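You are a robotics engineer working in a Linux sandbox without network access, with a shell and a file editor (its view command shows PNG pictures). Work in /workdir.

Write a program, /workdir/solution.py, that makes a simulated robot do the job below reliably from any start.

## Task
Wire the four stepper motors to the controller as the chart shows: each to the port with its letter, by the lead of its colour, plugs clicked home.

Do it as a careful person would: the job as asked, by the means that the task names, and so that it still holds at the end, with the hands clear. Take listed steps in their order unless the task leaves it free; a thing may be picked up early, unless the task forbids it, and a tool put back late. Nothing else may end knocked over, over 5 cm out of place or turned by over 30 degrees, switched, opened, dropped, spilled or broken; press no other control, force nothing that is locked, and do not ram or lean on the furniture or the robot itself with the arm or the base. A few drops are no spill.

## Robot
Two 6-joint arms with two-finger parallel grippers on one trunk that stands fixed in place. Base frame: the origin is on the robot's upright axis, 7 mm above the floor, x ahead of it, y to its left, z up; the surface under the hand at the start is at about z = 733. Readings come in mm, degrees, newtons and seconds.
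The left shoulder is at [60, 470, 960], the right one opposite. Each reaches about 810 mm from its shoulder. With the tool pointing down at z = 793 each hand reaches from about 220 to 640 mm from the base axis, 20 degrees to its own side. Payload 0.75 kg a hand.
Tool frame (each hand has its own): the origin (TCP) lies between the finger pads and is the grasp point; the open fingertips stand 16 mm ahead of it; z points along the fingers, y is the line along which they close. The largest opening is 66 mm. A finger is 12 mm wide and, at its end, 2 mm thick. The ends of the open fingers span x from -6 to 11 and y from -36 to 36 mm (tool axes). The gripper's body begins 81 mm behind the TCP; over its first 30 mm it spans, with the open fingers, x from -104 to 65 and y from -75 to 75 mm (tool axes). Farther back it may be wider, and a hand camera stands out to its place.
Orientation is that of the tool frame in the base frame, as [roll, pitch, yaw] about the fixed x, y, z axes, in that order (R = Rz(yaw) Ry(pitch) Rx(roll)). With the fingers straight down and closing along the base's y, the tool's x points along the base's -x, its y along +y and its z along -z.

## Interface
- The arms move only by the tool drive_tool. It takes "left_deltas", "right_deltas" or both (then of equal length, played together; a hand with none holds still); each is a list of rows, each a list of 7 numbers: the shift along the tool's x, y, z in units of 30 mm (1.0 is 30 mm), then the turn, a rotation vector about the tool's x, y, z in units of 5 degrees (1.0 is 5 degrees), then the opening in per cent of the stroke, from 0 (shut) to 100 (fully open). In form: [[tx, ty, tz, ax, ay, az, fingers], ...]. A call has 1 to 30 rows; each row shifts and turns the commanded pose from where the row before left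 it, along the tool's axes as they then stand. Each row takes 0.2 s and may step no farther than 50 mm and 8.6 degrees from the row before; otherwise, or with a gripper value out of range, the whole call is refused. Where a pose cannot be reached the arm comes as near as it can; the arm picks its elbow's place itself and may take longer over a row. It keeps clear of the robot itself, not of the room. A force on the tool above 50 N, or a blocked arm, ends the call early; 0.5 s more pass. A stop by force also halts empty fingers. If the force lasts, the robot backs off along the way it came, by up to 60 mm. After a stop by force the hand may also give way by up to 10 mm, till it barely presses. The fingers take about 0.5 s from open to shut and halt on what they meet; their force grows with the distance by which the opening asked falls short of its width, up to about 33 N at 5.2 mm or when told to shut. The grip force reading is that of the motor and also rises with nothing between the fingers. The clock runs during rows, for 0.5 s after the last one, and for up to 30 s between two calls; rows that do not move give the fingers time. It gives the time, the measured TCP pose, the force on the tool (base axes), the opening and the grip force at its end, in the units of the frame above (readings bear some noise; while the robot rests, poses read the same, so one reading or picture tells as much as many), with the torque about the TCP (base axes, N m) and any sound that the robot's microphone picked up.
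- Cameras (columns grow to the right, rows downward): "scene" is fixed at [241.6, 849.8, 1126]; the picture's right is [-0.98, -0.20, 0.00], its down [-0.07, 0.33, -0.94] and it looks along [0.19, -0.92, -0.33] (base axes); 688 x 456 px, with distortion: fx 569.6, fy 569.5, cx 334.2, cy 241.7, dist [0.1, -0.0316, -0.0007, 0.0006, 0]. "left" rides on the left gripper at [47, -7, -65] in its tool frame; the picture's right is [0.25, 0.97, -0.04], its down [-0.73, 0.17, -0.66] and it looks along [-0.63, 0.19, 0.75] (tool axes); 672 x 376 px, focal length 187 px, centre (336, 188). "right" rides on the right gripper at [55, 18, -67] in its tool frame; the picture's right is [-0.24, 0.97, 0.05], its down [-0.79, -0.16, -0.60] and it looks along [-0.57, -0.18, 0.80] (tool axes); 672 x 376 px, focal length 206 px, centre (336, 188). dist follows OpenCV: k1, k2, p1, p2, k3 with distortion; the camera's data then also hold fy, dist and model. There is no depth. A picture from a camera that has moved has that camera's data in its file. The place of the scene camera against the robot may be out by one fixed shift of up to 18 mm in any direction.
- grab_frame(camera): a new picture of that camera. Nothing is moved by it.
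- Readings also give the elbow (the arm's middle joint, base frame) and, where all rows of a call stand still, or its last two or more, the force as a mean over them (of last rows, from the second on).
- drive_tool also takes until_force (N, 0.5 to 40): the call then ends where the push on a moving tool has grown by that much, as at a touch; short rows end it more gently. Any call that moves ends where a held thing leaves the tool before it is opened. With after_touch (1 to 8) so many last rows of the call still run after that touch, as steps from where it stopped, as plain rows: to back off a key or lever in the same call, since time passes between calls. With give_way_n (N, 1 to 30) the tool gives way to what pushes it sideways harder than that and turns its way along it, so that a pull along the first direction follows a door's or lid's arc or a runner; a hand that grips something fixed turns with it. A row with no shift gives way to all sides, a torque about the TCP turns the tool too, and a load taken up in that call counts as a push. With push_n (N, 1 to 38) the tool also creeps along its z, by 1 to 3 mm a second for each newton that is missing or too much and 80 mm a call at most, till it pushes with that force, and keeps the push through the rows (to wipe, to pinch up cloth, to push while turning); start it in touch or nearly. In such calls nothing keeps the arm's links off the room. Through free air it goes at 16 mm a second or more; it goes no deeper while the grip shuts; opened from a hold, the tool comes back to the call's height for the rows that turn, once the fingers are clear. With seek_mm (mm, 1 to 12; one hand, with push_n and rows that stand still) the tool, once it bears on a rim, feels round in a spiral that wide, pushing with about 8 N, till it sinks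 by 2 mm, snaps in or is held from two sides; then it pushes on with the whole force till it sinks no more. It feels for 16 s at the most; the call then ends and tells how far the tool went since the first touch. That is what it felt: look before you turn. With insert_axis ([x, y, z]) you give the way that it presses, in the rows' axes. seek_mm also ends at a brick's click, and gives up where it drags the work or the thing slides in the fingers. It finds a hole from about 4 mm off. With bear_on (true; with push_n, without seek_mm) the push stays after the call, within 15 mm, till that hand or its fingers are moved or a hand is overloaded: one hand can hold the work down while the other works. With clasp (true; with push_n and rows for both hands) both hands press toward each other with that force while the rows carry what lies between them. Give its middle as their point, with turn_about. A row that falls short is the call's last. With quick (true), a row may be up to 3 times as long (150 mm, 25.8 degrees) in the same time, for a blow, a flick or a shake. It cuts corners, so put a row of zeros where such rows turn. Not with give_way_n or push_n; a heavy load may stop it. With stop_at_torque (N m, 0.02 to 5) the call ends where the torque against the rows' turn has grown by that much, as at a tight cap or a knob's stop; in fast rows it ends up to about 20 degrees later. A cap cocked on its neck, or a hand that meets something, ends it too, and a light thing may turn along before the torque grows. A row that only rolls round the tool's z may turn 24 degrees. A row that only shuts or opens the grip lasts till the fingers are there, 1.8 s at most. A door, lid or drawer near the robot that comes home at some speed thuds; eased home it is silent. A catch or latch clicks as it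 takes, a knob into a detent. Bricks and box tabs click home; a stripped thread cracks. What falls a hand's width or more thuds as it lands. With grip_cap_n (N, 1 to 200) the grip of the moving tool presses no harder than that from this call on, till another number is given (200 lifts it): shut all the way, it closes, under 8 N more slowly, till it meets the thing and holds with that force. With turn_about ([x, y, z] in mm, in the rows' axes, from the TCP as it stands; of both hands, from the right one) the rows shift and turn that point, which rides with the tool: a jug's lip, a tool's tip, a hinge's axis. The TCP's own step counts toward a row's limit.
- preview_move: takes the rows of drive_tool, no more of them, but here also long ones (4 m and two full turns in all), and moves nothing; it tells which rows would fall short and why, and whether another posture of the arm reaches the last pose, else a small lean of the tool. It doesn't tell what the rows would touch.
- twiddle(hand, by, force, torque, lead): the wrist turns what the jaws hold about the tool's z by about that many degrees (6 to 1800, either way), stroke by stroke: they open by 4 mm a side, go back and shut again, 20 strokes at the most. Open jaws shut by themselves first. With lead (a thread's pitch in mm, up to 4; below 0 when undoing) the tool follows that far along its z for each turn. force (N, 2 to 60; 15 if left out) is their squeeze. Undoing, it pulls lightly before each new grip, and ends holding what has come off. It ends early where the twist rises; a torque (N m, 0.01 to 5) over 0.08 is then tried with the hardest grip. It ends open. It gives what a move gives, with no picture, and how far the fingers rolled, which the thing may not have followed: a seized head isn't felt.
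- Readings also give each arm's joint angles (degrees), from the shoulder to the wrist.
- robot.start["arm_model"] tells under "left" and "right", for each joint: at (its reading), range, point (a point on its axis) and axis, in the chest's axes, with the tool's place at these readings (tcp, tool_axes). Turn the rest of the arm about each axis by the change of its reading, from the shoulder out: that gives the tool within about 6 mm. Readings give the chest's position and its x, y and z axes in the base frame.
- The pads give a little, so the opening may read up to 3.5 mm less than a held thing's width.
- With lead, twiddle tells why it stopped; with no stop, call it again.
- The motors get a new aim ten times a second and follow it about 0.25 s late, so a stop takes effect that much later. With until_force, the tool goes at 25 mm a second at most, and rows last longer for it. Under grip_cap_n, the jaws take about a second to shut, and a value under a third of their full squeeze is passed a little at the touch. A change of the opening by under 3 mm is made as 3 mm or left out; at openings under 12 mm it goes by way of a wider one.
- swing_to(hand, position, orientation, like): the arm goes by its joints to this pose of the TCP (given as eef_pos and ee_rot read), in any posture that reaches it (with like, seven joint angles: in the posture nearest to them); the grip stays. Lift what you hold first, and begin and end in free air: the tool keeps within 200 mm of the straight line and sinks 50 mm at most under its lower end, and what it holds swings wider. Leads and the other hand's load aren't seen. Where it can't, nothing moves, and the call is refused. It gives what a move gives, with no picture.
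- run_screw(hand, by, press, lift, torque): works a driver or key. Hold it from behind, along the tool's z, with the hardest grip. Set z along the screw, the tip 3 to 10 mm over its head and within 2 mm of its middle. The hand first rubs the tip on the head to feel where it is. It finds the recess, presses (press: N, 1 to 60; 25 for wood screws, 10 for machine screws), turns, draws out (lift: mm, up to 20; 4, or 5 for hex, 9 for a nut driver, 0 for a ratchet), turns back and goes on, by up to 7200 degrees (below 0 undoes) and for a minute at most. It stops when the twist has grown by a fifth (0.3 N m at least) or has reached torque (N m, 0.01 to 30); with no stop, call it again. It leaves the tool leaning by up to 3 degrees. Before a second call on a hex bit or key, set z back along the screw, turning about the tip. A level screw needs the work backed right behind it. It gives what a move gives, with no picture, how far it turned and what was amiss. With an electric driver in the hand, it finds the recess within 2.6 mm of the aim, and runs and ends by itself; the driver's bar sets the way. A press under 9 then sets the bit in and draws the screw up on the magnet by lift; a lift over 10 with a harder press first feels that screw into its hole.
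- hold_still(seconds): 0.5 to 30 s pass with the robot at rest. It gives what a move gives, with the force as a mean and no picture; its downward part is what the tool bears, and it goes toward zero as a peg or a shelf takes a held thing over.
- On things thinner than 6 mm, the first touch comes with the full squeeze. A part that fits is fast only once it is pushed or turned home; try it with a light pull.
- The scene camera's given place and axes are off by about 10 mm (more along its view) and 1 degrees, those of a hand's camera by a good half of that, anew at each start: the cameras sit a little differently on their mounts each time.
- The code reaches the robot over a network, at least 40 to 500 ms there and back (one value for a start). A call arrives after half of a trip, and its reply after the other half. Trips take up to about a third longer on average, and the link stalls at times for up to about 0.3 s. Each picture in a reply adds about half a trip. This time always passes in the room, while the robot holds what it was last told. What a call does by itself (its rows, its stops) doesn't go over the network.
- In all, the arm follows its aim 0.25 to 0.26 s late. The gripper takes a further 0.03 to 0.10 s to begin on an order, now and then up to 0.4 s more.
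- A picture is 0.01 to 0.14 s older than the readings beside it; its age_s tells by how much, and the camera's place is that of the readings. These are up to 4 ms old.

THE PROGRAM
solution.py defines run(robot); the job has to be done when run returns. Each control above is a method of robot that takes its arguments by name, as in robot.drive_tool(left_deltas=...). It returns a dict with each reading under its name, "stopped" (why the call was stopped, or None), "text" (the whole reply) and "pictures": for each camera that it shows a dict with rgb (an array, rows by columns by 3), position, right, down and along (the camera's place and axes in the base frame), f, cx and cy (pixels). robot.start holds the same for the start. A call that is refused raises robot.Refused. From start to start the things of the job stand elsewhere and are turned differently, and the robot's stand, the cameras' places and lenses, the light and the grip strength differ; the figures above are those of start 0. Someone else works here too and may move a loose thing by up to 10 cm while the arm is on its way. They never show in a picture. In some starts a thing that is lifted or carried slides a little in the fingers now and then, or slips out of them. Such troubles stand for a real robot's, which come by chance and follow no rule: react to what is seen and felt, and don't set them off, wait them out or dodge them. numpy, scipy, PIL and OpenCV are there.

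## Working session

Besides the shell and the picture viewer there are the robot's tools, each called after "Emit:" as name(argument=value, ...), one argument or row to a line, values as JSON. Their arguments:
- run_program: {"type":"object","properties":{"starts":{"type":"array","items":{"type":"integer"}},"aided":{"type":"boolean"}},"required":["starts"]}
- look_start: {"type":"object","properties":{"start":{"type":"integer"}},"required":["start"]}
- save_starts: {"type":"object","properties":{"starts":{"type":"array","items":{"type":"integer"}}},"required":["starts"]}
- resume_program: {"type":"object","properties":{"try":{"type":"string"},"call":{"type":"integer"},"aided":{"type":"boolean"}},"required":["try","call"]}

Start 0 reads:
time: 0.0
left_eef_pos: [354.5, 221.7, 1041.3]
left_ee_rot: [179.1, -0.9, 179.8]
left_contact_force: [0.5, 0.6, -0.4]
left_moment: [-0.02, 0.03, -0.01]
left_width: 65.9
left_grasp_force: 0.1
left_joint angles: [40.2, 5.9, 0.0, 86.3, -0.1, 89.1, 39.9]
left_elbow: [128.9, 411.9, 1252.0]
right_eef_pos: [348.5, -39.9, 966.3]
right_ee_rot: [-178.9, -0.8, -179.6]
right_contact_force: [-0.4, -0.1, 0.0]
right_moment: [-0.02, -0.04, 0.02]
right_width: 65.9
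right_grasp_force: 0.1
right_joint angles: [56.1, 35.5, 0.0, 55.1, 0.1, 90.8, 55.7]
right_elbow: [183.9, -285.0, 1170.0]
chest position: [0.0, -0.2, 959.9]
chest axes: [[1.0, 0.0, 0.0], [0.0, 1.0, 0.0], [0.0, 0.0, 1.0]]
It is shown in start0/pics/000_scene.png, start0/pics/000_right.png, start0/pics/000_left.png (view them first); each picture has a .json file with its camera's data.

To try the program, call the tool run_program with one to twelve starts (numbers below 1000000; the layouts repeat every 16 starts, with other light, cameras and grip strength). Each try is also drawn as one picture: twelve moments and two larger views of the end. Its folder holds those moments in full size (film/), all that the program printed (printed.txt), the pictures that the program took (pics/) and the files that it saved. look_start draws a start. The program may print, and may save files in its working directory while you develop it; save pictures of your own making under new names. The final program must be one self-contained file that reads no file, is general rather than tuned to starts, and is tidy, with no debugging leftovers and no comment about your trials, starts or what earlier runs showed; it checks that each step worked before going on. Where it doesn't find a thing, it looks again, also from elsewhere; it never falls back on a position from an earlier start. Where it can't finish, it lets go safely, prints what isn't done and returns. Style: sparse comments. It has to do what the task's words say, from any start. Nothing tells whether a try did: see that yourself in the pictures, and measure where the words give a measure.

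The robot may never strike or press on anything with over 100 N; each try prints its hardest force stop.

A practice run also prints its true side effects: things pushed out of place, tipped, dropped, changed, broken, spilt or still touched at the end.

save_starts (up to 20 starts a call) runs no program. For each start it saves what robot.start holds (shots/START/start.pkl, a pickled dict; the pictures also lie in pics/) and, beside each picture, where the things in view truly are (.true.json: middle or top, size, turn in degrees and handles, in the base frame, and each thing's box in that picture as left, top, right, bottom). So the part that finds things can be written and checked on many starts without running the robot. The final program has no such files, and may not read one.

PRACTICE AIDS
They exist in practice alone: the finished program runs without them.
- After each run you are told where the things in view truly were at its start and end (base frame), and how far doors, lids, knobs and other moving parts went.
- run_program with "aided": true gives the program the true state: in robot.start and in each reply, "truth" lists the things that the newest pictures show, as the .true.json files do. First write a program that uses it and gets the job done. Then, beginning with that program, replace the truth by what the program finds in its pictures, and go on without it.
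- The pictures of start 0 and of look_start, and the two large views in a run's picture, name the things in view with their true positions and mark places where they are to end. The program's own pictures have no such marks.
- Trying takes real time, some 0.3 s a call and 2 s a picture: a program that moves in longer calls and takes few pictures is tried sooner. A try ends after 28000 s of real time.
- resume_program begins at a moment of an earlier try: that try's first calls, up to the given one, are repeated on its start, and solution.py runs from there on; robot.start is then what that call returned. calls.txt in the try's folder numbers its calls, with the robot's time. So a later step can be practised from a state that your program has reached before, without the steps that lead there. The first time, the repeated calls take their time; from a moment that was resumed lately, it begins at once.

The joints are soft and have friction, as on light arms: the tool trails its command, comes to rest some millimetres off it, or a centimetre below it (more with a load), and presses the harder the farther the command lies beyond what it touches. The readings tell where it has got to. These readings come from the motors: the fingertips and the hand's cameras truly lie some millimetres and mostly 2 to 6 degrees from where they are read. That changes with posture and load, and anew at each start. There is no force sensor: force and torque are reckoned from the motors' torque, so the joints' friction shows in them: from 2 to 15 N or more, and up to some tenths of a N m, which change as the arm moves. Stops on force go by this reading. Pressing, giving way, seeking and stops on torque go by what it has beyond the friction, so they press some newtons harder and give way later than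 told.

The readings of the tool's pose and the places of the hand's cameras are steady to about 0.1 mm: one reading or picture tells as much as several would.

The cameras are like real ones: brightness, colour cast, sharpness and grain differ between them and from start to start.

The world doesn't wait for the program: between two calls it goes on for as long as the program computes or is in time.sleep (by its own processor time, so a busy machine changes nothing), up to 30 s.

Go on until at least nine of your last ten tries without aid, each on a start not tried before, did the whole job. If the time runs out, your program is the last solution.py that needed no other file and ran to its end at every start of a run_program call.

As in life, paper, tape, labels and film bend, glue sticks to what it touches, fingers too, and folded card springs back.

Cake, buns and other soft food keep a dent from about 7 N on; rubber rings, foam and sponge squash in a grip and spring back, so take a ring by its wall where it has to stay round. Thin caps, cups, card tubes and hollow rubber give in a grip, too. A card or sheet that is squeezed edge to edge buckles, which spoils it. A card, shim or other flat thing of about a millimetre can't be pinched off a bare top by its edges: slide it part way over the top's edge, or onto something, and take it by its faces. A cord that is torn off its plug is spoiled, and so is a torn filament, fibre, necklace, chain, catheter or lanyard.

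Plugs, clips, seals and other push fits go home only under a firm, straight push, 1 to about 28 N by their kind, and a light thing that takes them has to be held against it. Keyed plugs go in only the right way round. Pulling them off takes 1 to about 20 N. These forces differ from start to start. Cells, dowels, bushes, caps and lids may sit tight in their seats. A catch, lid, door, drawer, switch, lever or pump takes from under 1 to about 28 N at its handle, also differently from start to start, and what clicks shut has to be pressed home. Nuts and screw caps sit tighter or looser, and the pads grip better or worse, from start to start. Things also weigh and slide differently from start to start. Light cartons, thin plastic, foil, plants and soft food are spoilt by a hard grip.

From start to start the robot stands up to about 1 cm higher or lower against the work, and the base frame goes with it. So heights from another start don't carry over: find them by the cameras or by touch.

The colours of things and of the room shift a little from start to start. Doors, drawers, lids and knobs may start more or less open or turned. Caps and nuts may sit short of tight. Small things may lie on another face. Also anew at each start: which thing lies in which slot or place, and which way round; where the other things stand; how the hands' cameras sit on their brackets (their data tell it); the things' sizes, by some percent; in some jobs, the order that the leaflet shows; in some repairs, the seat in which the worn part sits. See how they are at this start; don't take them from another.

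```bash
cd /workdir && ls -laR . | head -50 && cat start0/pics/*.json; nproc; free -g; python3 -c "import cv2, scipy, numpy; print(cv2.__version__, scipy.__version__, numpy.__version__)"; pip list 2>/dev/null
```

```text
.:
total 16
drwxr-xr-x  4 agent agent 4096 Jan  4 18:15 .
drwxr-xr-x 22 root  root  4096 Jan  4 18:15 ..
drwxr-xr-x  2 agent agent 4096 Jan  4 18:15 pics
drwxr-xr-x  3 agent agent 4096 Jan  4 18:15 start0

./pics:
total 8
drwxr-xr-x 2 agent agent 4096 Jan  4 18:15 .
drwxr-xr-x 4 agent agent 4096 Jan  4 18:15 ..

./start0:
total 12
drwxr-xr-x 3 agent agent 4096 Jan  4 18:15 .
drwxr-xr-x 4 agent agent 4096 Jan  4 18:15 ..
drwxr-xr-x 2 agent agent 4096 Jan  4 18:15 pics

./start0/pics:
total 1148
drwxr-xr-x 2 agent agent   4096 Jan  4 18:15 .
drwxr-xr-x 3 agent agent   4096 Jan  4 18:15 ..
-rw-r--r-- 1 agent agent    195 Jan  1  1970 000_left.json
-rw-r--r-- 1 agent agent 331170 Jan  1  1970 000_left.png
-rw-r--r-- 1 agent agent    196 Jan  1  1970 000_right.json
-rw-r--r-- 1 agent agent 382636 Jan  1  1970 000_right.png
-rw-r--r-- 1 agent agent    273 Jan  1  1970 000_scene.json
-rw-r--r-- 1 agent agent 436262 Jan  1  1970 000_scene.png
{"position": [308.9, 214.2, 1107.8], "right": [-0.2477, 0.9671, 0.0577], "down": [0.7452, 0.1522, 0.6491], "along": [0.619, 0.2038, -0.7585], "f": 187.2, "cx": 336.0, "cy": 188.0, "age_s": 0.038}{"position": [294.3, -21.1, 1034.1], "right": [0.2299, 0.9706, -0.0719], "down": [0.7971, -0.1454, 0.5861], "along": [0.5584, -0.192, -0.807], "f": 206.4, "cx": 336.0, "cy": 188.0, "age_s": 0.035}{"position": [241.6, 849.8, 1126.0], "right": [-0.9788, -0.2047, 0.0], "down": [-0.0684, 0.3273, -0.9424], "along": [0.1929, -0.9225, -0.3344], "f": 569.6, "cx": 334.2, "cy": 241.7, "fy": 569.5, "dist": [0.1, -0.0316, -0.0007, 0.0006, 0],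 "model": "radial", "age_s": 0.055}2
               total        used        free      shared  buff/cache   available
Mem:               3           0           3           0           0           3
Swap:              0           0           0
4.12.0 1.16.1 2.3.5
```

View /workdir/start0/pics/000_scene.png

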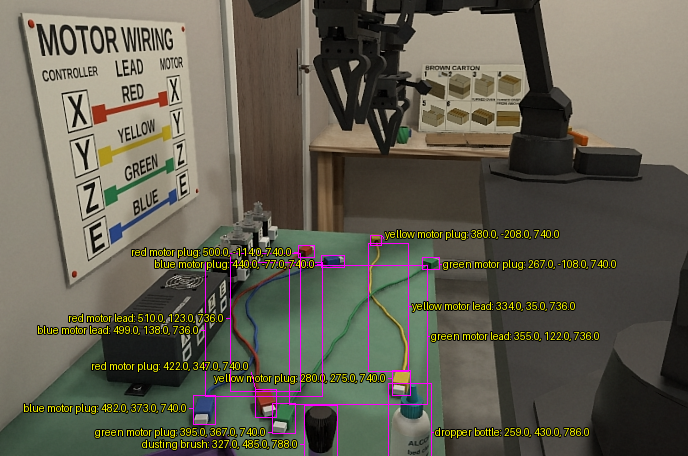

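View /workdir/start0/pics/000_right.png

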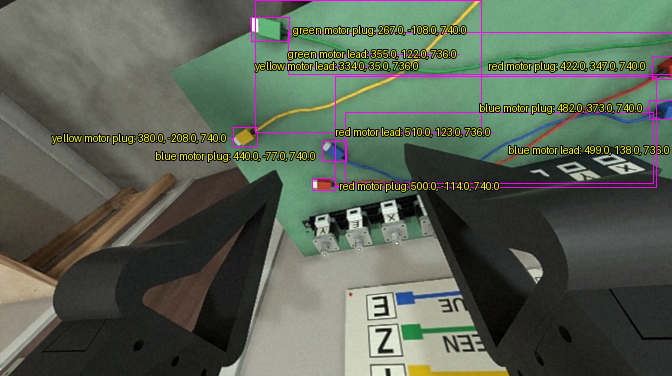

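View /workdir/start0/pics/000_left.png

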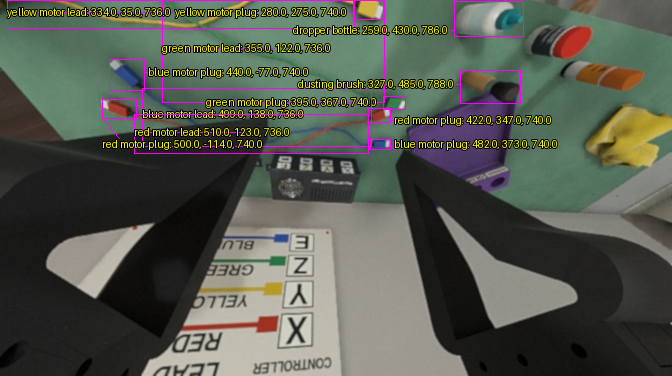

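Emit:
save_starts(
  starts=[0,1,2,3,4,5,6,7,8,9,10,11,12,13,14,15],
)

```text
shots/0: start.pkl, pics/000_scene.true.json, pics/000_right.true.json, pics/000_left.true.json
shots/1: start.pkl, pics/000_scene.true.json, pics/000_right.true.json, pics/000_left.true.json
shots/2: start.pkl, pics/000_scene.true.json, pics/000_right.true.json, pics/000_left.true.json
shots/3: start.pkl, pics/000_scene.true.json, pics/000_right.true.json, pics/000_left.true.json
shots/4: start.pkl, pics/000_scene.true.json, pics/000_right.true.json, pics/000_left.true.json
shots/5: start.pkl, pics/000_scene.true.json, pics/000_right.true.json, pics/000_left.true.json
shots/6: start.pkl, pics/000_scene.true.json, pics/000_right.true.json, pics/000_left.true.json
shots/7: start.pkl, pics/000_scene.true.json, pics/000_right.true.json, pics/000_left.true.json
shots/8: start.pkl, pics/000_scene.true.json, pics/000_right.true.json, pics/000_left.true.json
shots/9: start.pkl, pics/000_scene.true.json, pics/000_right.true.json, pics/000_left.true.json
shots/10: start.pkl, pics/000_scene.true.json, pics/000_right.true.json, pics/000_left.true.json
shots/11: start.pkl, pics/000_scene.true.json, pics/000_right.true.json, pics/000_left.true.json
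shots/12: start.pkl, pics/000_scene.true.json, pics/000_right.true.json, pics/000_left.true.json
shots/13: start.pkl, pics/000_scene.true.json, pics/000_right.true.json, pics/000_left.true.json
shots/14: start.pkl, pics/000_scene.true.json, pics/000_right.true.json, pics/000_left.true.json
shots/15: start.pkl, pics/000_scene.true.json, pics/000_right.true.json, pics/000_left.true.json
```

```bash
cd /workdir && mkdir -p v && python3 -c "
import cv2,numpy as np
for cam in ['scene','left','right']:
  for h in range(2):
    ims=[cv2.imread(f'shots/{i}/pics/000_{cam}.png') for i in range(h*8,h*8+8)]
    ims.append(ims[0]*0)
    cv2.imwrite(f'v/{cam}{h}.jpg',np.vstack([np.hstack(ims[r*3:r*3+3]) for r in range(3)]),[1,92])
"
```

```text
(no output)
```

View /workdir/v/scene0.jpg

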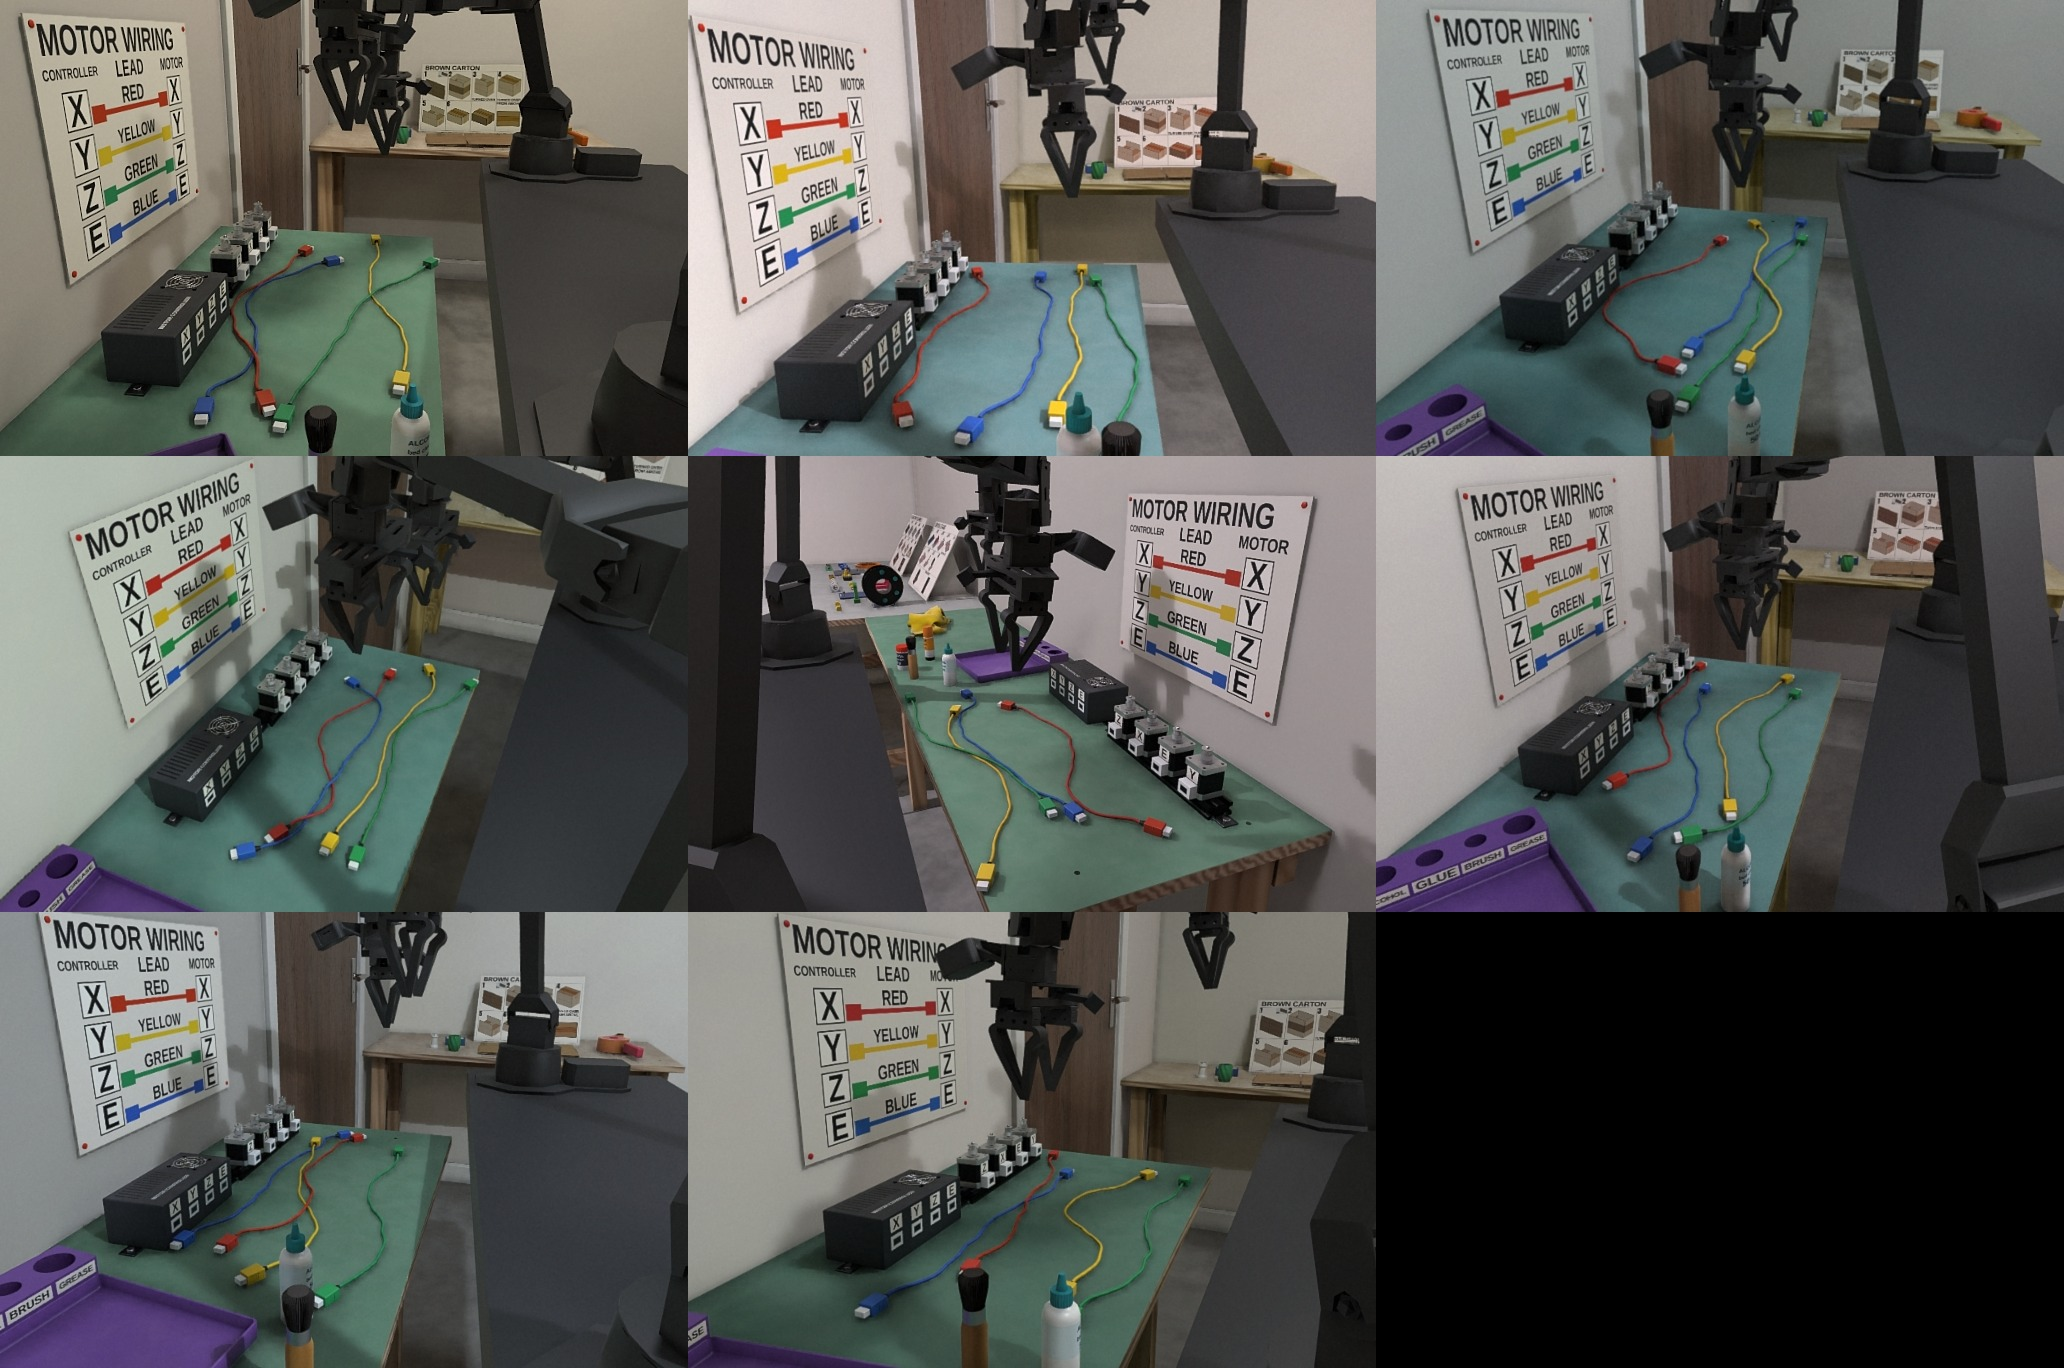

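View /workdir/v/scene1.jpg

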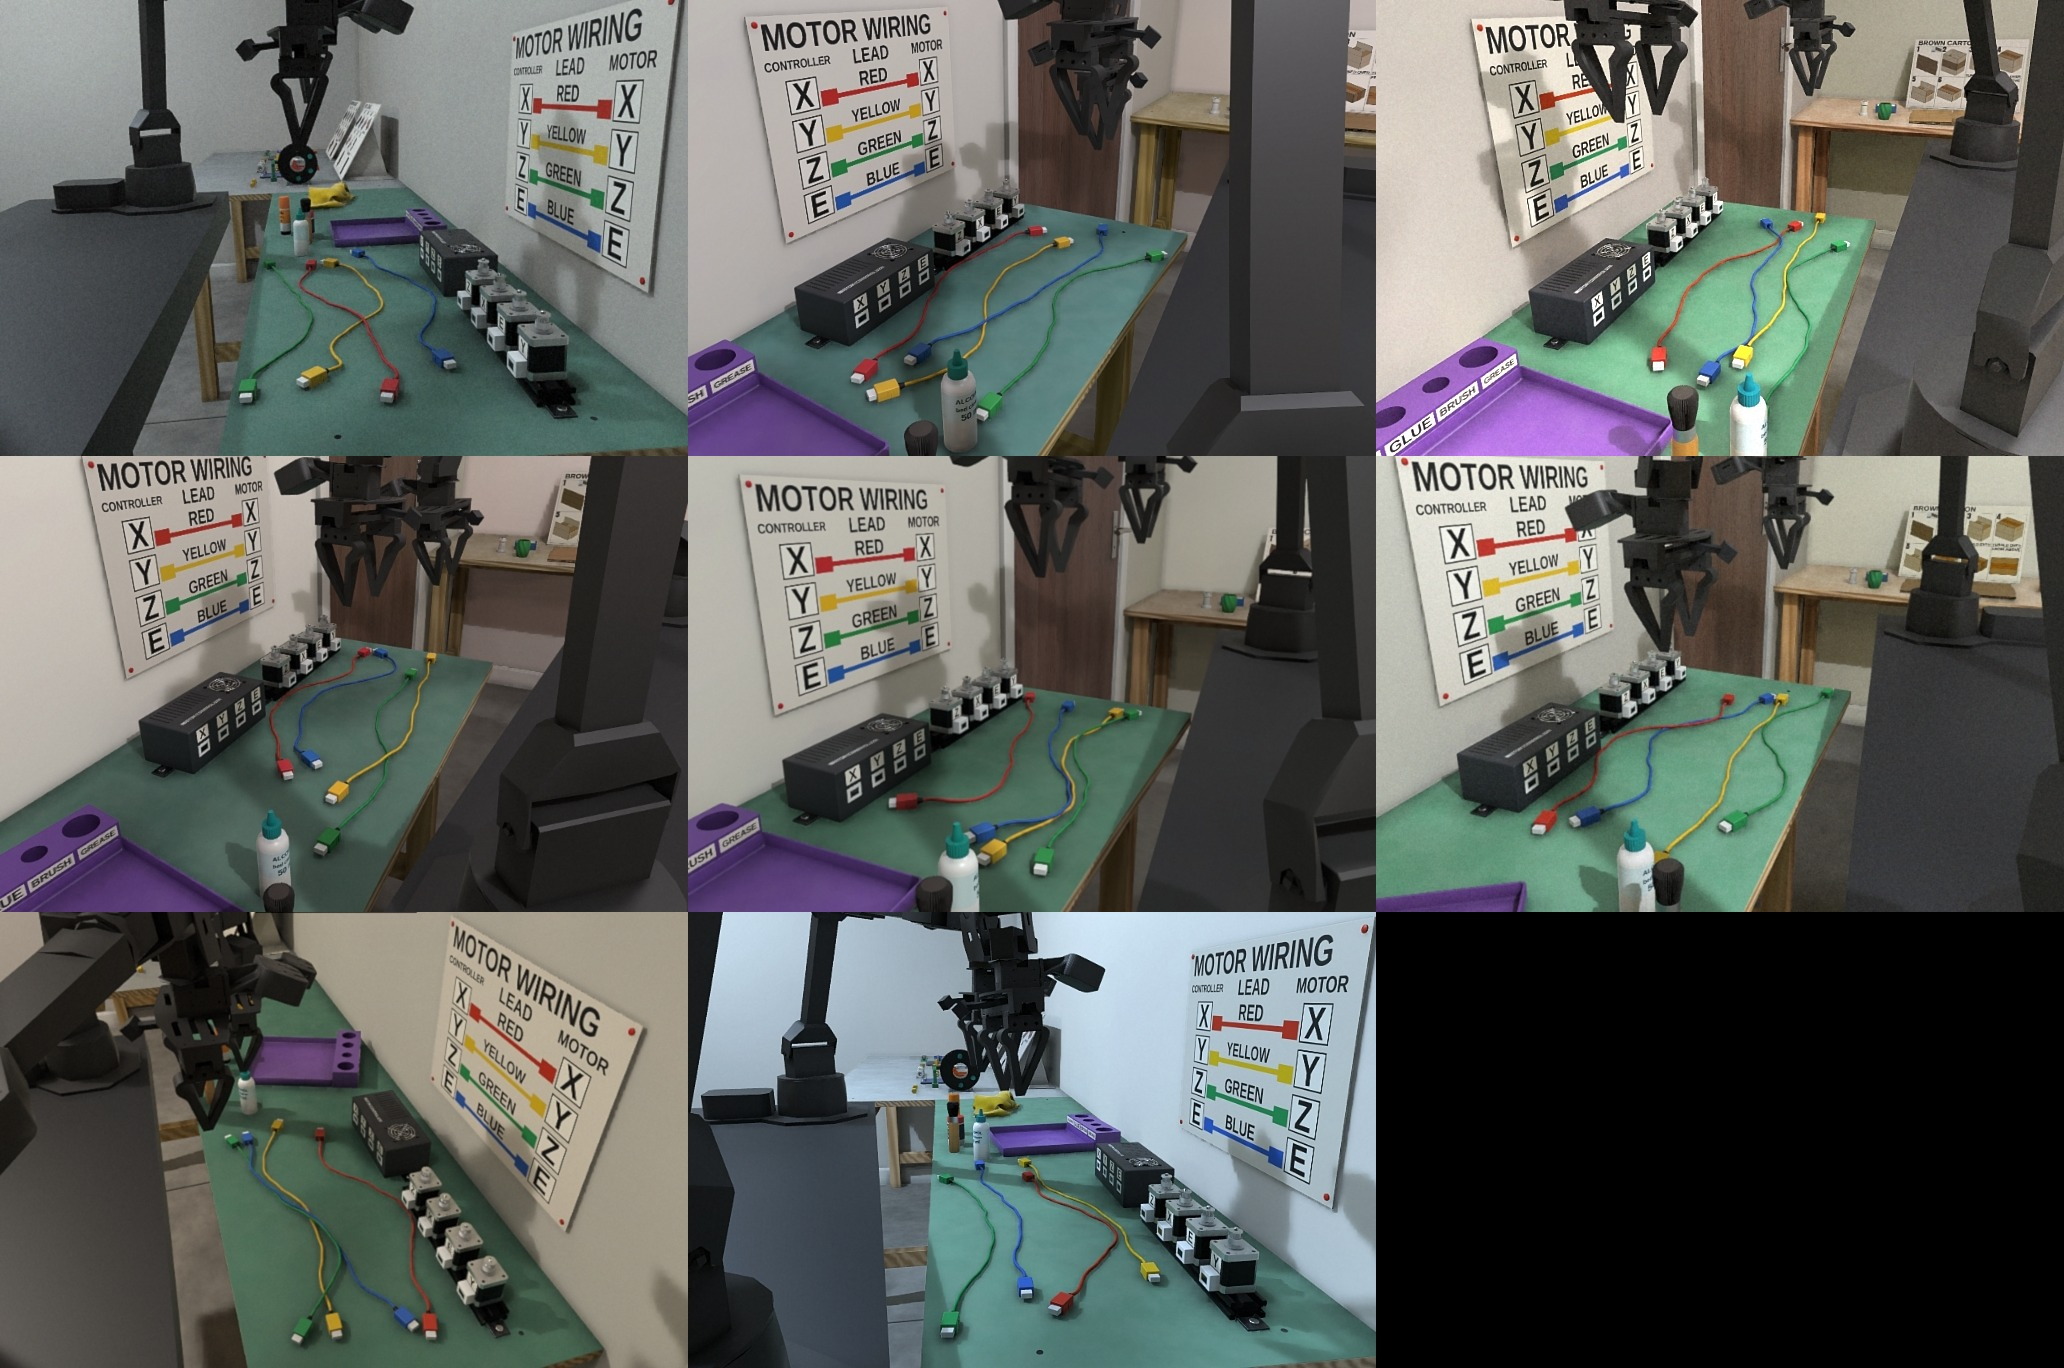

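View /workdir/v/right0.jpg

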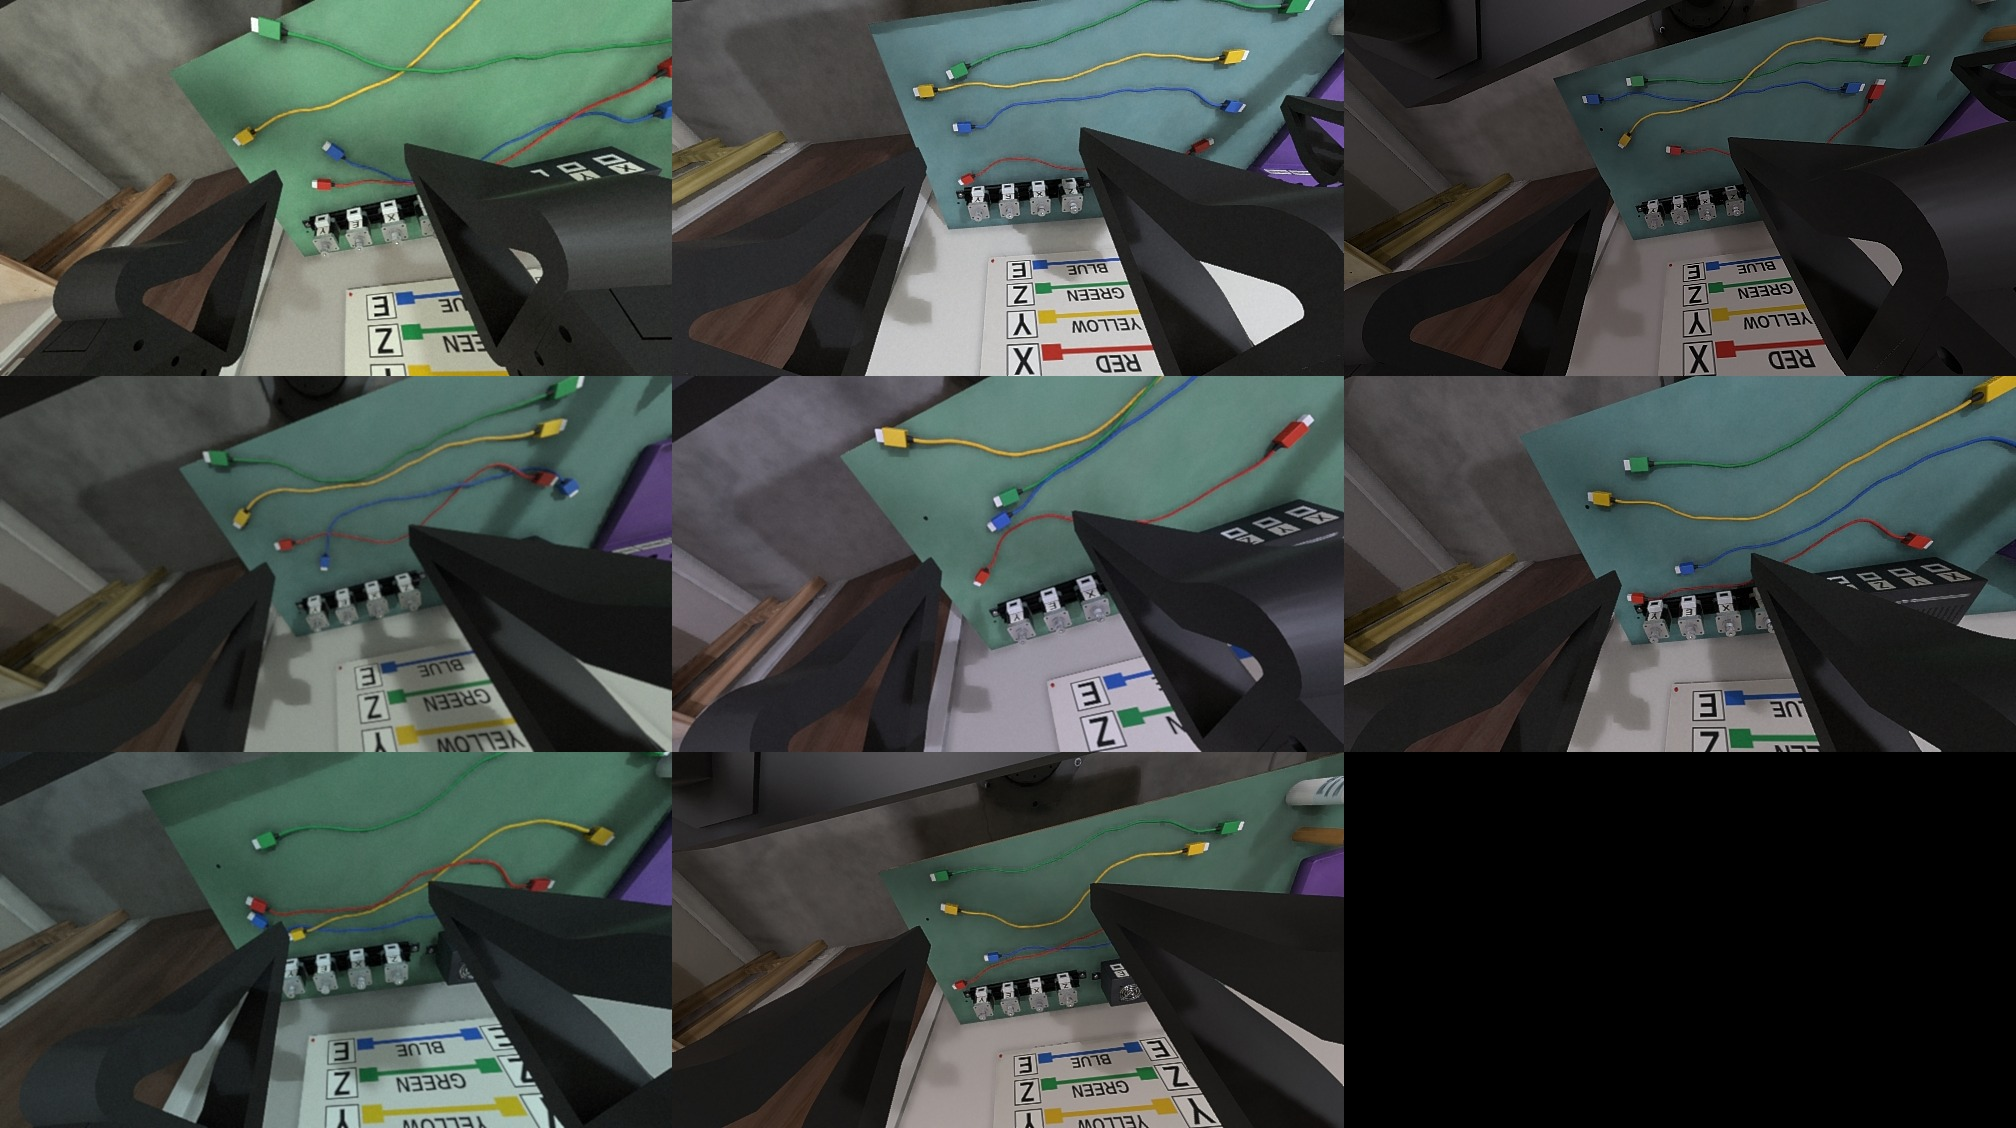

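```bash
cd /workdir && python3 -c "
import pickle,json,numpy as np
from scipy.spatial.transform import Rotation as Ro
np.set_printoptions(precision=2,suppress=True,linewidth=200)
for i in range(16):
    d=pickle.load(open(f'shots/{i}/start.pkl','rb'))
    print(i,d['left_eef_pos'],d['left_ee_rot'],d['right_eef_pos'],d['right_ee_rot'],d['chest position'])
    for h in ['left','right']:
        R=Ro.from_euler('xyz',d[h+'_ee_rot'],degrees=True).as_matrix();p=d['pictures'][h]
        print('   ',h[0],(R.T@(p['position']-d[h+'_eef_pos'])).round(0),R.T@p['right'],R.T@p['along'],p['f'],p['rgb'].shape[:2],p.get('dist'))
"

```

```text
0 [354.5, 221.7, 1041.3] [179.1, -0.9, 179.8] [348.5, -39.9, 966.3] [-178.9, -0.8, -179.6] [0.0, -0.2, 959.9]
    l [ 47.  -7. -66.] [ 0.25  0.97 -0.04] [-0.63  0.19  0.75] 187.2 (376, 672) None
    r [ 55.  18. -67.] [-0.24  0.97  0.05] [-0.57 -0.18  0.8 ] 206.4 (376, 672) None
1 [341.4, 88.1, 981.2] [178.8, -0.9, 179.7] [301.0, -185.8, 1093.3] [-179.0, -0.7, -179.9] [0.1, 0.1, 960.0]
    l [ 47.  -8. -67.] [ 0.25  0.97 -0.03] [-0.59  0.18  0.79] 183.5 (376, 672) None
    r [ 48.  14. -65.] [-0.14  0.99  0.01] [-0.63 -0.1   0.77] 225.0 (376, 672) None
2 [334.7, 110.7, 978.2] [178.9, -0.9, 179.8] [306.5, -176.9, 1090.8] [-179.0, -0.8, -179.8] [0.1, 0.1, 960.2]
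    l [ 50. -14. -63.] [ 0.2   0.98 -0.02] [-0.58  0.13  0.81] 213.8 (376, 672) None
    r [ 44.  15. -64.] [-0.31  0.95  0.03] [-0.53 -0.19  0.82] 190.3 (376, 672) None
3 [342.7, 240.1, 1072.2] [179.2, -0.9, 179.8] [349.3, -33.0, 1004.1] [-178.8, -0.8, -179.5] [-0.0, -0.1, 960.1]
    l [ 49. -11. -67.] [0.23 0.97 0.03] [-0.56  0.11  0.82] 187.3 (376, 672) None
    r [ 47.  14. -64.] [-0.27  0.96 -0.03] [-0.57 -0.13  0.81] 184.6 (376, 672) None
4 [410.5, 251.2, 1020.1] [179.4, -1.1, 180.0] [329.4, -125.5, 980.4] [-178.9, -0.8, -179.7] [0.0, -0.2, 959.9]
    l [ 50. -17. -68.] [0.18 0.98 0.03] [-0.6   0.09  0.79] 223.2 (376, 672) None
    r [ 50.  13. -62.] [-0.33  0.94 -0.04] [-0.61 -0.18  0.77] 219.9 (376, 672) None
5 [337.6, 102.8, 977.5] [178.9, -0.8, 179.8] [386.0, -155.1, 977.3] [-179.1, -0.9, -179.7] [0.3, -0.0, 960.0]
    l [ 48. -18. -67.] [0.32 0.95 0.  ] [-0.52  0.17  0.84] 230.7 (376, 672) None
    r [ 50.  14. -64.] [-0.19  0.98  0.07] [-0.51 -0.16  0.85] 189.0 (376, 672) None
6 [266.7, 112.5, 1072.7] [178.9, -0.7, 179.8] [324.7, -137.6, 1004.4] [-179.0, -0.8, -179.7] [0.0, -0.0, 960.2]
    l [ 52. -12. -68.] [0.22 0.97 0.06] [-0.54  0.08  0.84] 192.3 (376, 672) None
    r [ 47.  13. -63.] [-0.3   0.96  0.01] [-0.58 -0.19  0.79] 212.8 (376, 672) None
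7 [379.4, 174.5, 980.2] [179.1, -0.9, 179.8] [262.5, -121.9, 1086.9] [-179.0, -0.5, -179.8] [0.0, -0.1, 960.1]
    l [ 46. -17. -66.] [0.2  0.98 0.03] [-0.62  0.1   0.78] 205.8 (376, 672) None
    r [ 48.  11. -63.] [-0.25  0.97 -0.  ] [-0.55 -0.14  0.82] 210.0 (376, 672) None
8 [357.9, 215.3, 1046.2] [179.2, -1.0, 179.9] [333.5, -114.1, 1009.4] [-178.9, -0.9, -179.7] [0.1, -0.1, 960.0]
    l [ 48. -15. -67.] [ 0.2   0.98 -0.09] [-0.56  0.19  0.8 ] 205.8 (376, 672) None
    r [ 50.   8. -63.] [-0.23  0.97  0.05] [-0.51 -0.17  0.84] 227.1 (376, 672) None
9 [276.2, 86.1, 1056.5] [178.8, -0.7, 179.7] [327.9, -130.4, 983.1] [-179.0, -0.8, -179.8] [-0.1, -0.1, 960.0]
    l [ 48. -11. -68.] [ 0.27  0.96 -0.05] [-0.54  0.19  0.82] 224.0 (376, 672) None
    r [ 51.  19. -65.] [-0.27  0.96 -0.05] [-0.57 -0.12  0.82] 190.7 (376, 672) None
10 [415.1, 345.3, 1063.9] [179.5, -1.0, 179.9] [343.3, -74.9, 1036.7] [-178.9, -0.9, -179.6] [0.1, 0.1, 960.0]
    l [ 54. -15. -69.] [ 0.26  0.97 -0.03] [-0.51  0.16  0.85] 228.3 (376, 672) None
    r [ 49.  11. -65.] [-0.21  0.98  0.07] [-0.62 -0.19  0.76] 213.7 (376, 672) None
11 [345.8, 235.5, 1010.2] [179.2, -0.9, 179.8] [349.5, -24.6, 976.4] [-178.9, -0.8, -179.5] [0.1, 0.1, 959.8]
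    l [ 53. -11. -68.] [ 0.21  0.98 -0.03] [-0.52  0.14  0.84] 206.3 (376, 672) None
    r [ 45.  14. -65.] [-0.21  0.98 -0.05] [-0.65 -0.11  0.75] 195.7 (376, 672) None
12 [329.8, 127.6, 1047.3] [178.9, -0.8, 179.7] [268.5, -106.8, 1070.8] [-178.9, -0.7, -179.7] [0.1, -0.2, 959.8]
    l [ 53. -20. -69.] [ 0.26  0.96 -0.02] [-0.53  0.16  0.83] 227.0 (376, 672) None
    r [ 53.  12. -66.] [-0.3   0.95 -0.11] [-0.53 -0.07  0.85] 200.9 (376, 672) None
13 [383.8, 163.5, 975.4] [179.0, -1.0, 179.8] [320.1, -149.2, 1015.6] [-179.2, -0.7, -179.7] [-0.1, -0.0, 960.1]
    l [ 54.  -8. -67.] [ 0.3   0.95 -0.01] [-0.59  0.2   0.78] 205.4 (376, 672) None
    r [ 50.  11. -67.] [-0.27  0.96 -0.07] [-0.53 -0.09  0.84] 216.8 (376, 672) None
14 [332.1, 121.4, 1005.8] [179.0, -0.8, 179.8] [259.9, -126.9, 1084.9] [-178.9, -0.5, -179.8] [-0.0, -0.1, 960.0]
    l [ 48.  -9. -67.] [ 0.21  0.98 -0.07] [-0.58  0.18  0.79] 210.1 (376, 672) None
    r [ 51.   9. -65.] [-0.21  0.98  0.03] [-0.54 -0.14  0.83] 188.1 (376, 672) None
15 [336.3, 108.8, 979.3] [178.9, -0.8, 179.8] [332.2, -116.5, 979.5] [-179.1, -0.9, -179.8] [-0.0, 0.0, 960.0]
    l [ 47. -16. -63.] [ 0.21  0.98 -0.04] [-0.64  0.17  0.75] 230.0 (376, 672) None
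    r [ 50.  12. -67.] [-0.34  0.94 -0.03] [-0.62 -0.2   0.76] 208.9 (376, 672) None
```

```bash
cd /workdir && python3 -c "
import json,glob
for i in range(16):
    T={}
    for c in ['scene','left','right']:
        for t in json.load(open(f'shots/{i}/pics/000_{c}.true.json'))['things']:
            T[(t['name'],tuple(t['centre']))]=t
    print(i,' | '.join(f\"{k[0][0]} {int(k[1][0])},{int(k[1][1])},{int(k[1][2])} y{int(t.get('yaw',0))}\"+('' if t.get('tilt')==90 else ' t%s'%t.get('tilt')) for k,t in sorted(T.items(),key=lambda a:(a[0][1][1]>100,a[0][1][0])) if 'plug' in k[0]), [t['size'] for k,t in T.items() if 'plug' in k[0]][0])
    print('    ',[(k[0],k[1]) for k in T if 'motor' not in k[0]])
"
cat > solution.py <<'E'
import numpy as np, pickle, time
from scipy.spatial.transform import Rotation as Ro
def rot(r,h): return Ro.from_euler('xyz',r[h+'_ee_rot'],degrees=True).as_matrix()
def down(yaw=0,tilt=0):
    return Ro.from_euler('z',yaw,degrees=True).as_matrix()@Ro.from_euler('y',-tilt,degrees=True).as_matrix()@np.diag([-1.,1,-1])
LOG=[]
def run(robot):
    cmd={h:[np.array(robot.start[h+'_eef_pos']),rot(robot.start,h)] for h in ('left','right')}
    print([a for a in dir(robot) if not a.startswith('_')])
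    def go(h,p,R,g=100,**k):
        p0,R0=cmd[h]; p=np.array(p,float)
        rv=Ro.from_matrix(R0.T@R).as_rotvec()
        n=int(max(1,np.ceil(np.linalg.norm(p-p0)/25),np.ceil(np.degrees(np.linalg.norm(rv))/7)))
        rows=[];Rc=R0
        for i in range(n):
            rows.append([*(Rc.T@(p-p0)/n/30),*(np.degrees(rv)/n/5),g]); Rc=Rc@Ro.from_rotvec(rv/n).as_matrix()
        t=time.time()
        r=robot.drive_tool(**{h+'_deltas':[[float(a) for a in x] for x in rows]},**k); cmd[h]=[p,R]
        print(h,p,'err',(r[h+'_eef_pos']-p).round(1),np.degrees(Ro.from_matrix(rot(r,h)@R.T).as_rotvec()).round(1),r[h+'_contact_force'],r['stopped'],list(r['pictures']),r['time'],round(time.time()-t,2))
        return r
    def look(h):
        t=time.time()
        r=robot.grab_frame(camera=h); LOG.append(r); print('look',round(time.time()-t,2)); return r
    r=go('left',[350,220,950],down()); print(r['text'])
    r=look('left'); print(r['text'],r.keys())
    for i in range(3): go('left',[350,220,950],down())
    go('left',[430,200,830],down(0,10)); look('left')
    go('left',[480,200,790],down(0,10)); look('left')
    go('left',[500,200,775],down(0,0)); look('left')
    go('left',[500,200,775],down(0,0),25); look('left'); look('scene')
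    go('left',[500,200,775],down(0,30),25); look('left');look('scene')
    go('left',[500,200,775],down(0,30),100); look('left')
    go('left',[400,250,850],down(0,0),100)
    go('left',[280,275,800],down(87,0),100); look('left')
    go('left',[280,275,775],down(87,0),100); look('left')
    go('left',[280,275,900],down(0,0),100)
    go('right',[350,-40,950],down());look('right')
    go('right',[430,-40,830],down(0,10)); look('right')
    go('right',[480,-40,790],down(0,10)); look('right')
    go('right',[510,-40,780],down(0,0)); look('right')
    go('right',[510,-40,780],down(0,0),25); look('right')
    go('right',[510,-40,780],down(0,30),25); look('right')
    go('right',[510,-40,780],down(0,30),100); look('right')
    go('right',[400,-40,900],down(0,0),100)
    pickle.dump([{k:(dict(v) if k=='pictures' else v) for k,v in r.items()} for r in LOG],open('log.pkl','wb'))
E
```

```text
0 g 267,-108,740 y153 | y 380,-208,740 y-166 | b 440,-77,740 y128 | r 500,-114,740 y163 | y 280,275,740 y-3 | g 395,367,740 y1 | r 422,347,740 y33 | b 482,373,740 y14 [18.0, 14.0, 42.0]
     [('dropper bottle', (259.0, 430.0, 786.0)), ('dusting brush', (327.0, 485.0, 788.0))]
1 g 308,-260,754 y-166 | y 331,-324,754 y178 | b 403,-275,754 y174 | r 520,-298,754 y-160 | g 290,233,754 y-5 | y 346,174,754 y-2 | b 429,209,754 y-15 | r 505,184,754 y29 [17.0, 14.0, 42.0]
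     [('dropper bottle', (320.0, 321.0, 802.0)), ('dusting brush', (291.0, 369.0, 803.0)), ('grease pot', (294.0, 441.0, 781.0))]
2 g 254,-242,751 y166 | b 256,-338,751 y165 | y 349,-315,751 y-147 | r 405,-217,751 y157 | y 318,163,751 y-17 | g 373,240,751 y-14 | b 386,141,751 y-15 | r 407,185,751 y71 [17.0, 13.0, 41.0]
     [('dropper bottle', (304.0, 320.0, 793.0)), ('dusting brush', (371.0, 357.0, 794.0)), ('grease pot', (335.0, 471.0, 774.0))]
3 g 278,-188,741 y161 | y 368,-203,741 y-145 | r 437,-150,741 y178 | b 495,-89,741 y-112 t88 | g 321,290,741 y5 | y 364,287,741 y-2 | r 438,304,741 y-25 t88 | b 464,349,741 y-49 t88 [17.0, 13.0, 41.0]
     [('dropper bottle', (292.0, 446.0, 784.0)), ('dusting brush', (351.0, 516.0, 785.0))]
4 y 257,-226,753 y152 | g 371,-128,753 y-179 | b 400,-151,753 y-168 | r 483,-221,753 y-143 | g 257,343,753 y3 | y 329,243,753 y-29 | b 370,320,753 y11 | r 431,229,753 y41 [17.0, 13.0, 41.0]
     [('dropper bottle', (355.0, 408.0, 795.0)), ('dusting brush', (286.0, 478.0, 796.0)), ('cleaning caddy', (521.0, 491.0, 765.0)), ('grease pot', (276.0, 556.0, 776.0))]
5 g 331,-217,750 y171 | y 363,-288,750 y161 | b 506,-184,750 y-179 | r 560,-296,750 y167 | y 338,180,750 y23 | g 367,247,750 y-54 | b 414,289,750 y-8 | r 514,168,750 y-26 [17.0, 14.0, 42.0]
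     [('dropper bottle', (283.0, 330.0, 793.0)), ('dusting brush', (315.0, 380.0, 794.0)), ('grease pot', (293.0, 456.0, 773.0)), ('cleaning caddy', (514.0, 442.0, 762.0))]
6 g 304,-245,742 y-177 | r 395,-307,742 y136 | b 424,-321,742 y124 | y 470,-264,742 y-174 | g 335,233,742 y-29 | y 429,210,742 y-35 | r 486,147,742 y-13 | b 544,148,742 y-11 [17.0, 13.0, 41.0]
     [('dropper bottle', (359.0, 268.0, 789.0)), ('dusting brush', (325.0, 379.0, 790.0))]
7 g 296,-256,753 y179 | y 361,-260,753 y155 | b 492,-205,753 y179 | r 560,-305,753 y-167 | g 311,230,753 y-4 | y 335,185,753 y0 | r 456,181,753 y11 | b 505,291,753 y-1 [17.0, 13.0, 41.0]
     [('dusting brush', (346.0, 356.0, 799.0)), ('dropper bottle', (283.0, 324.0, 798.0)), ('grease pot', (277.0, 465.0, 778.0)), ('cleaning caddy', (501.0, 494.0, 766.0))]
8 g 257,-143,737 y176 | y 330,-126,737 y128 | r 409,-168,737 y159 | b 484,-106,737 y-166 | g 269,329,737 y20 | r 347,308,737 y-12 | y 384,312,737 y49 | b 442,368,737 y27 [17.0, 13.0, 41.0]
     [('dropper bottle', (333.0, 404.0, 779.0)), ('dusting brush', (347.0, 489.0, 780.0)), ('grease pot', (349.0, 543.0, 760.0))]
9 g 246,-219,754 y136 | b 362,-295,754 y-168 | y 412,-208,754 y146 | r 477,-238,754 y130 | g 335,237,754 y-6 | y 456,261,754 y-39 | b 461,185,754 y-8 | r 501,239,754 y4 [18.0, 14.0, 42.0]
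     [('dropper bottle', (341.0, 290.0, 803.0)), ('dusting brush', (313.0, 397.0, 805.0))]
10 g 281,-86,745 y147 | y 346,-209,745 y-177 | r 381,-147,745 y162 | b 438,-138,745 y-140 t88 | g 268,381,745 y1 | y 322,289,745 y1 | b 347,334,745 y-3 | r 418,332,745 y27 [18.0, 14.0, 42.0]
     [('dusting brush', (298.0, 491.0, 795.0)), ('dropper bottle', (255.0, 445.0, 794.0)), ('cleaning caddy', (481.0, 533.0, 759.0)), ('grease pot', (254.0, 577.0, 772.0))]
11 g 423,-99,750 y-172 | y 423,-195,750 y-165 | b 524,-165,750 y-111 | r 557,-150,750 y178 | g 309,373,750 y1 | y 347,292,750 y0 | b 421,247,750 y68 | r 437,286,750 y51 [18.0, 14.0, 42.0]
     [('dropper bottle', (318.0, 459.0, 794.0)), ('dusting brush', (251.0, 533.0, 795.0)), ('grease pot', (257.0, 591.0, 774.0))]
12 g 297,-252,742 y150 t89 | y 324,-248,742 y167 | b 416,-254,742 y178 | r 501,-279,742 y-165 | g 300,221,742 y7 | y 357,226,742 y-15 | b 385,196,742 y-33 | r 506,164,742 y-59 [18.0, 14.0, 42.0]
     [('dropper bottle', (338.0, 343.0, 791.0)), ('dusting brush', (314.0, 423.0, 792.0))]
13 g 251,-296,749 y167 | y 326,-237,749 y175 | b 353,-233,749 y150 | r 417,-207,749 y-178 t89 | g 311,159,749 y-29 | y 369,258,749 y-5 | b 479,200,749 y-36 | r 521,222,749 y6 [17.0, 13.0, 41.0]
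     [('dropper bottle', (361.0, 326.0, 794.0)), ('dusting brush', (311.0, 376.0, 795.0)), ('grease pot', (332.0, 475.0, 774.0)), ('bed glue stick', (342.0, 567.0, 789.0))]
14 g 332,-205,753 y136 t87 | y 374,-211,752 y176 | b 470,-229,752 y-159 | r 498,-249,752 y161 | g 308,242,752 y19 | b 337,242,752 y1 t89 | y 403,267,752 y-30 | r 477,211,752 y-19 [17.0, 14.0, 42.0]
     [('dropper bottle', (361.0, 349.0, 799.0)), ('dusting brush', (289.0, 405.0, 800.0))]
15 g 237,-244,753 y164 | b 329,-193,753 y170 | r 357,-237,753 y133 | y 483,-196,753 y171 | g 292,229,753 y29 | b 366,299,753 y-3 | r 439,202,753 y5 | y 456,292,753 y13 [17.0, 13.0, 40.0]
     [('dropper bottle', (380.0, 356.0, 800.0)), ('dusting brush', (336.0, 435.0, 801.0)), ('grease pot', (349.0, 498.0, 779.0))]
```

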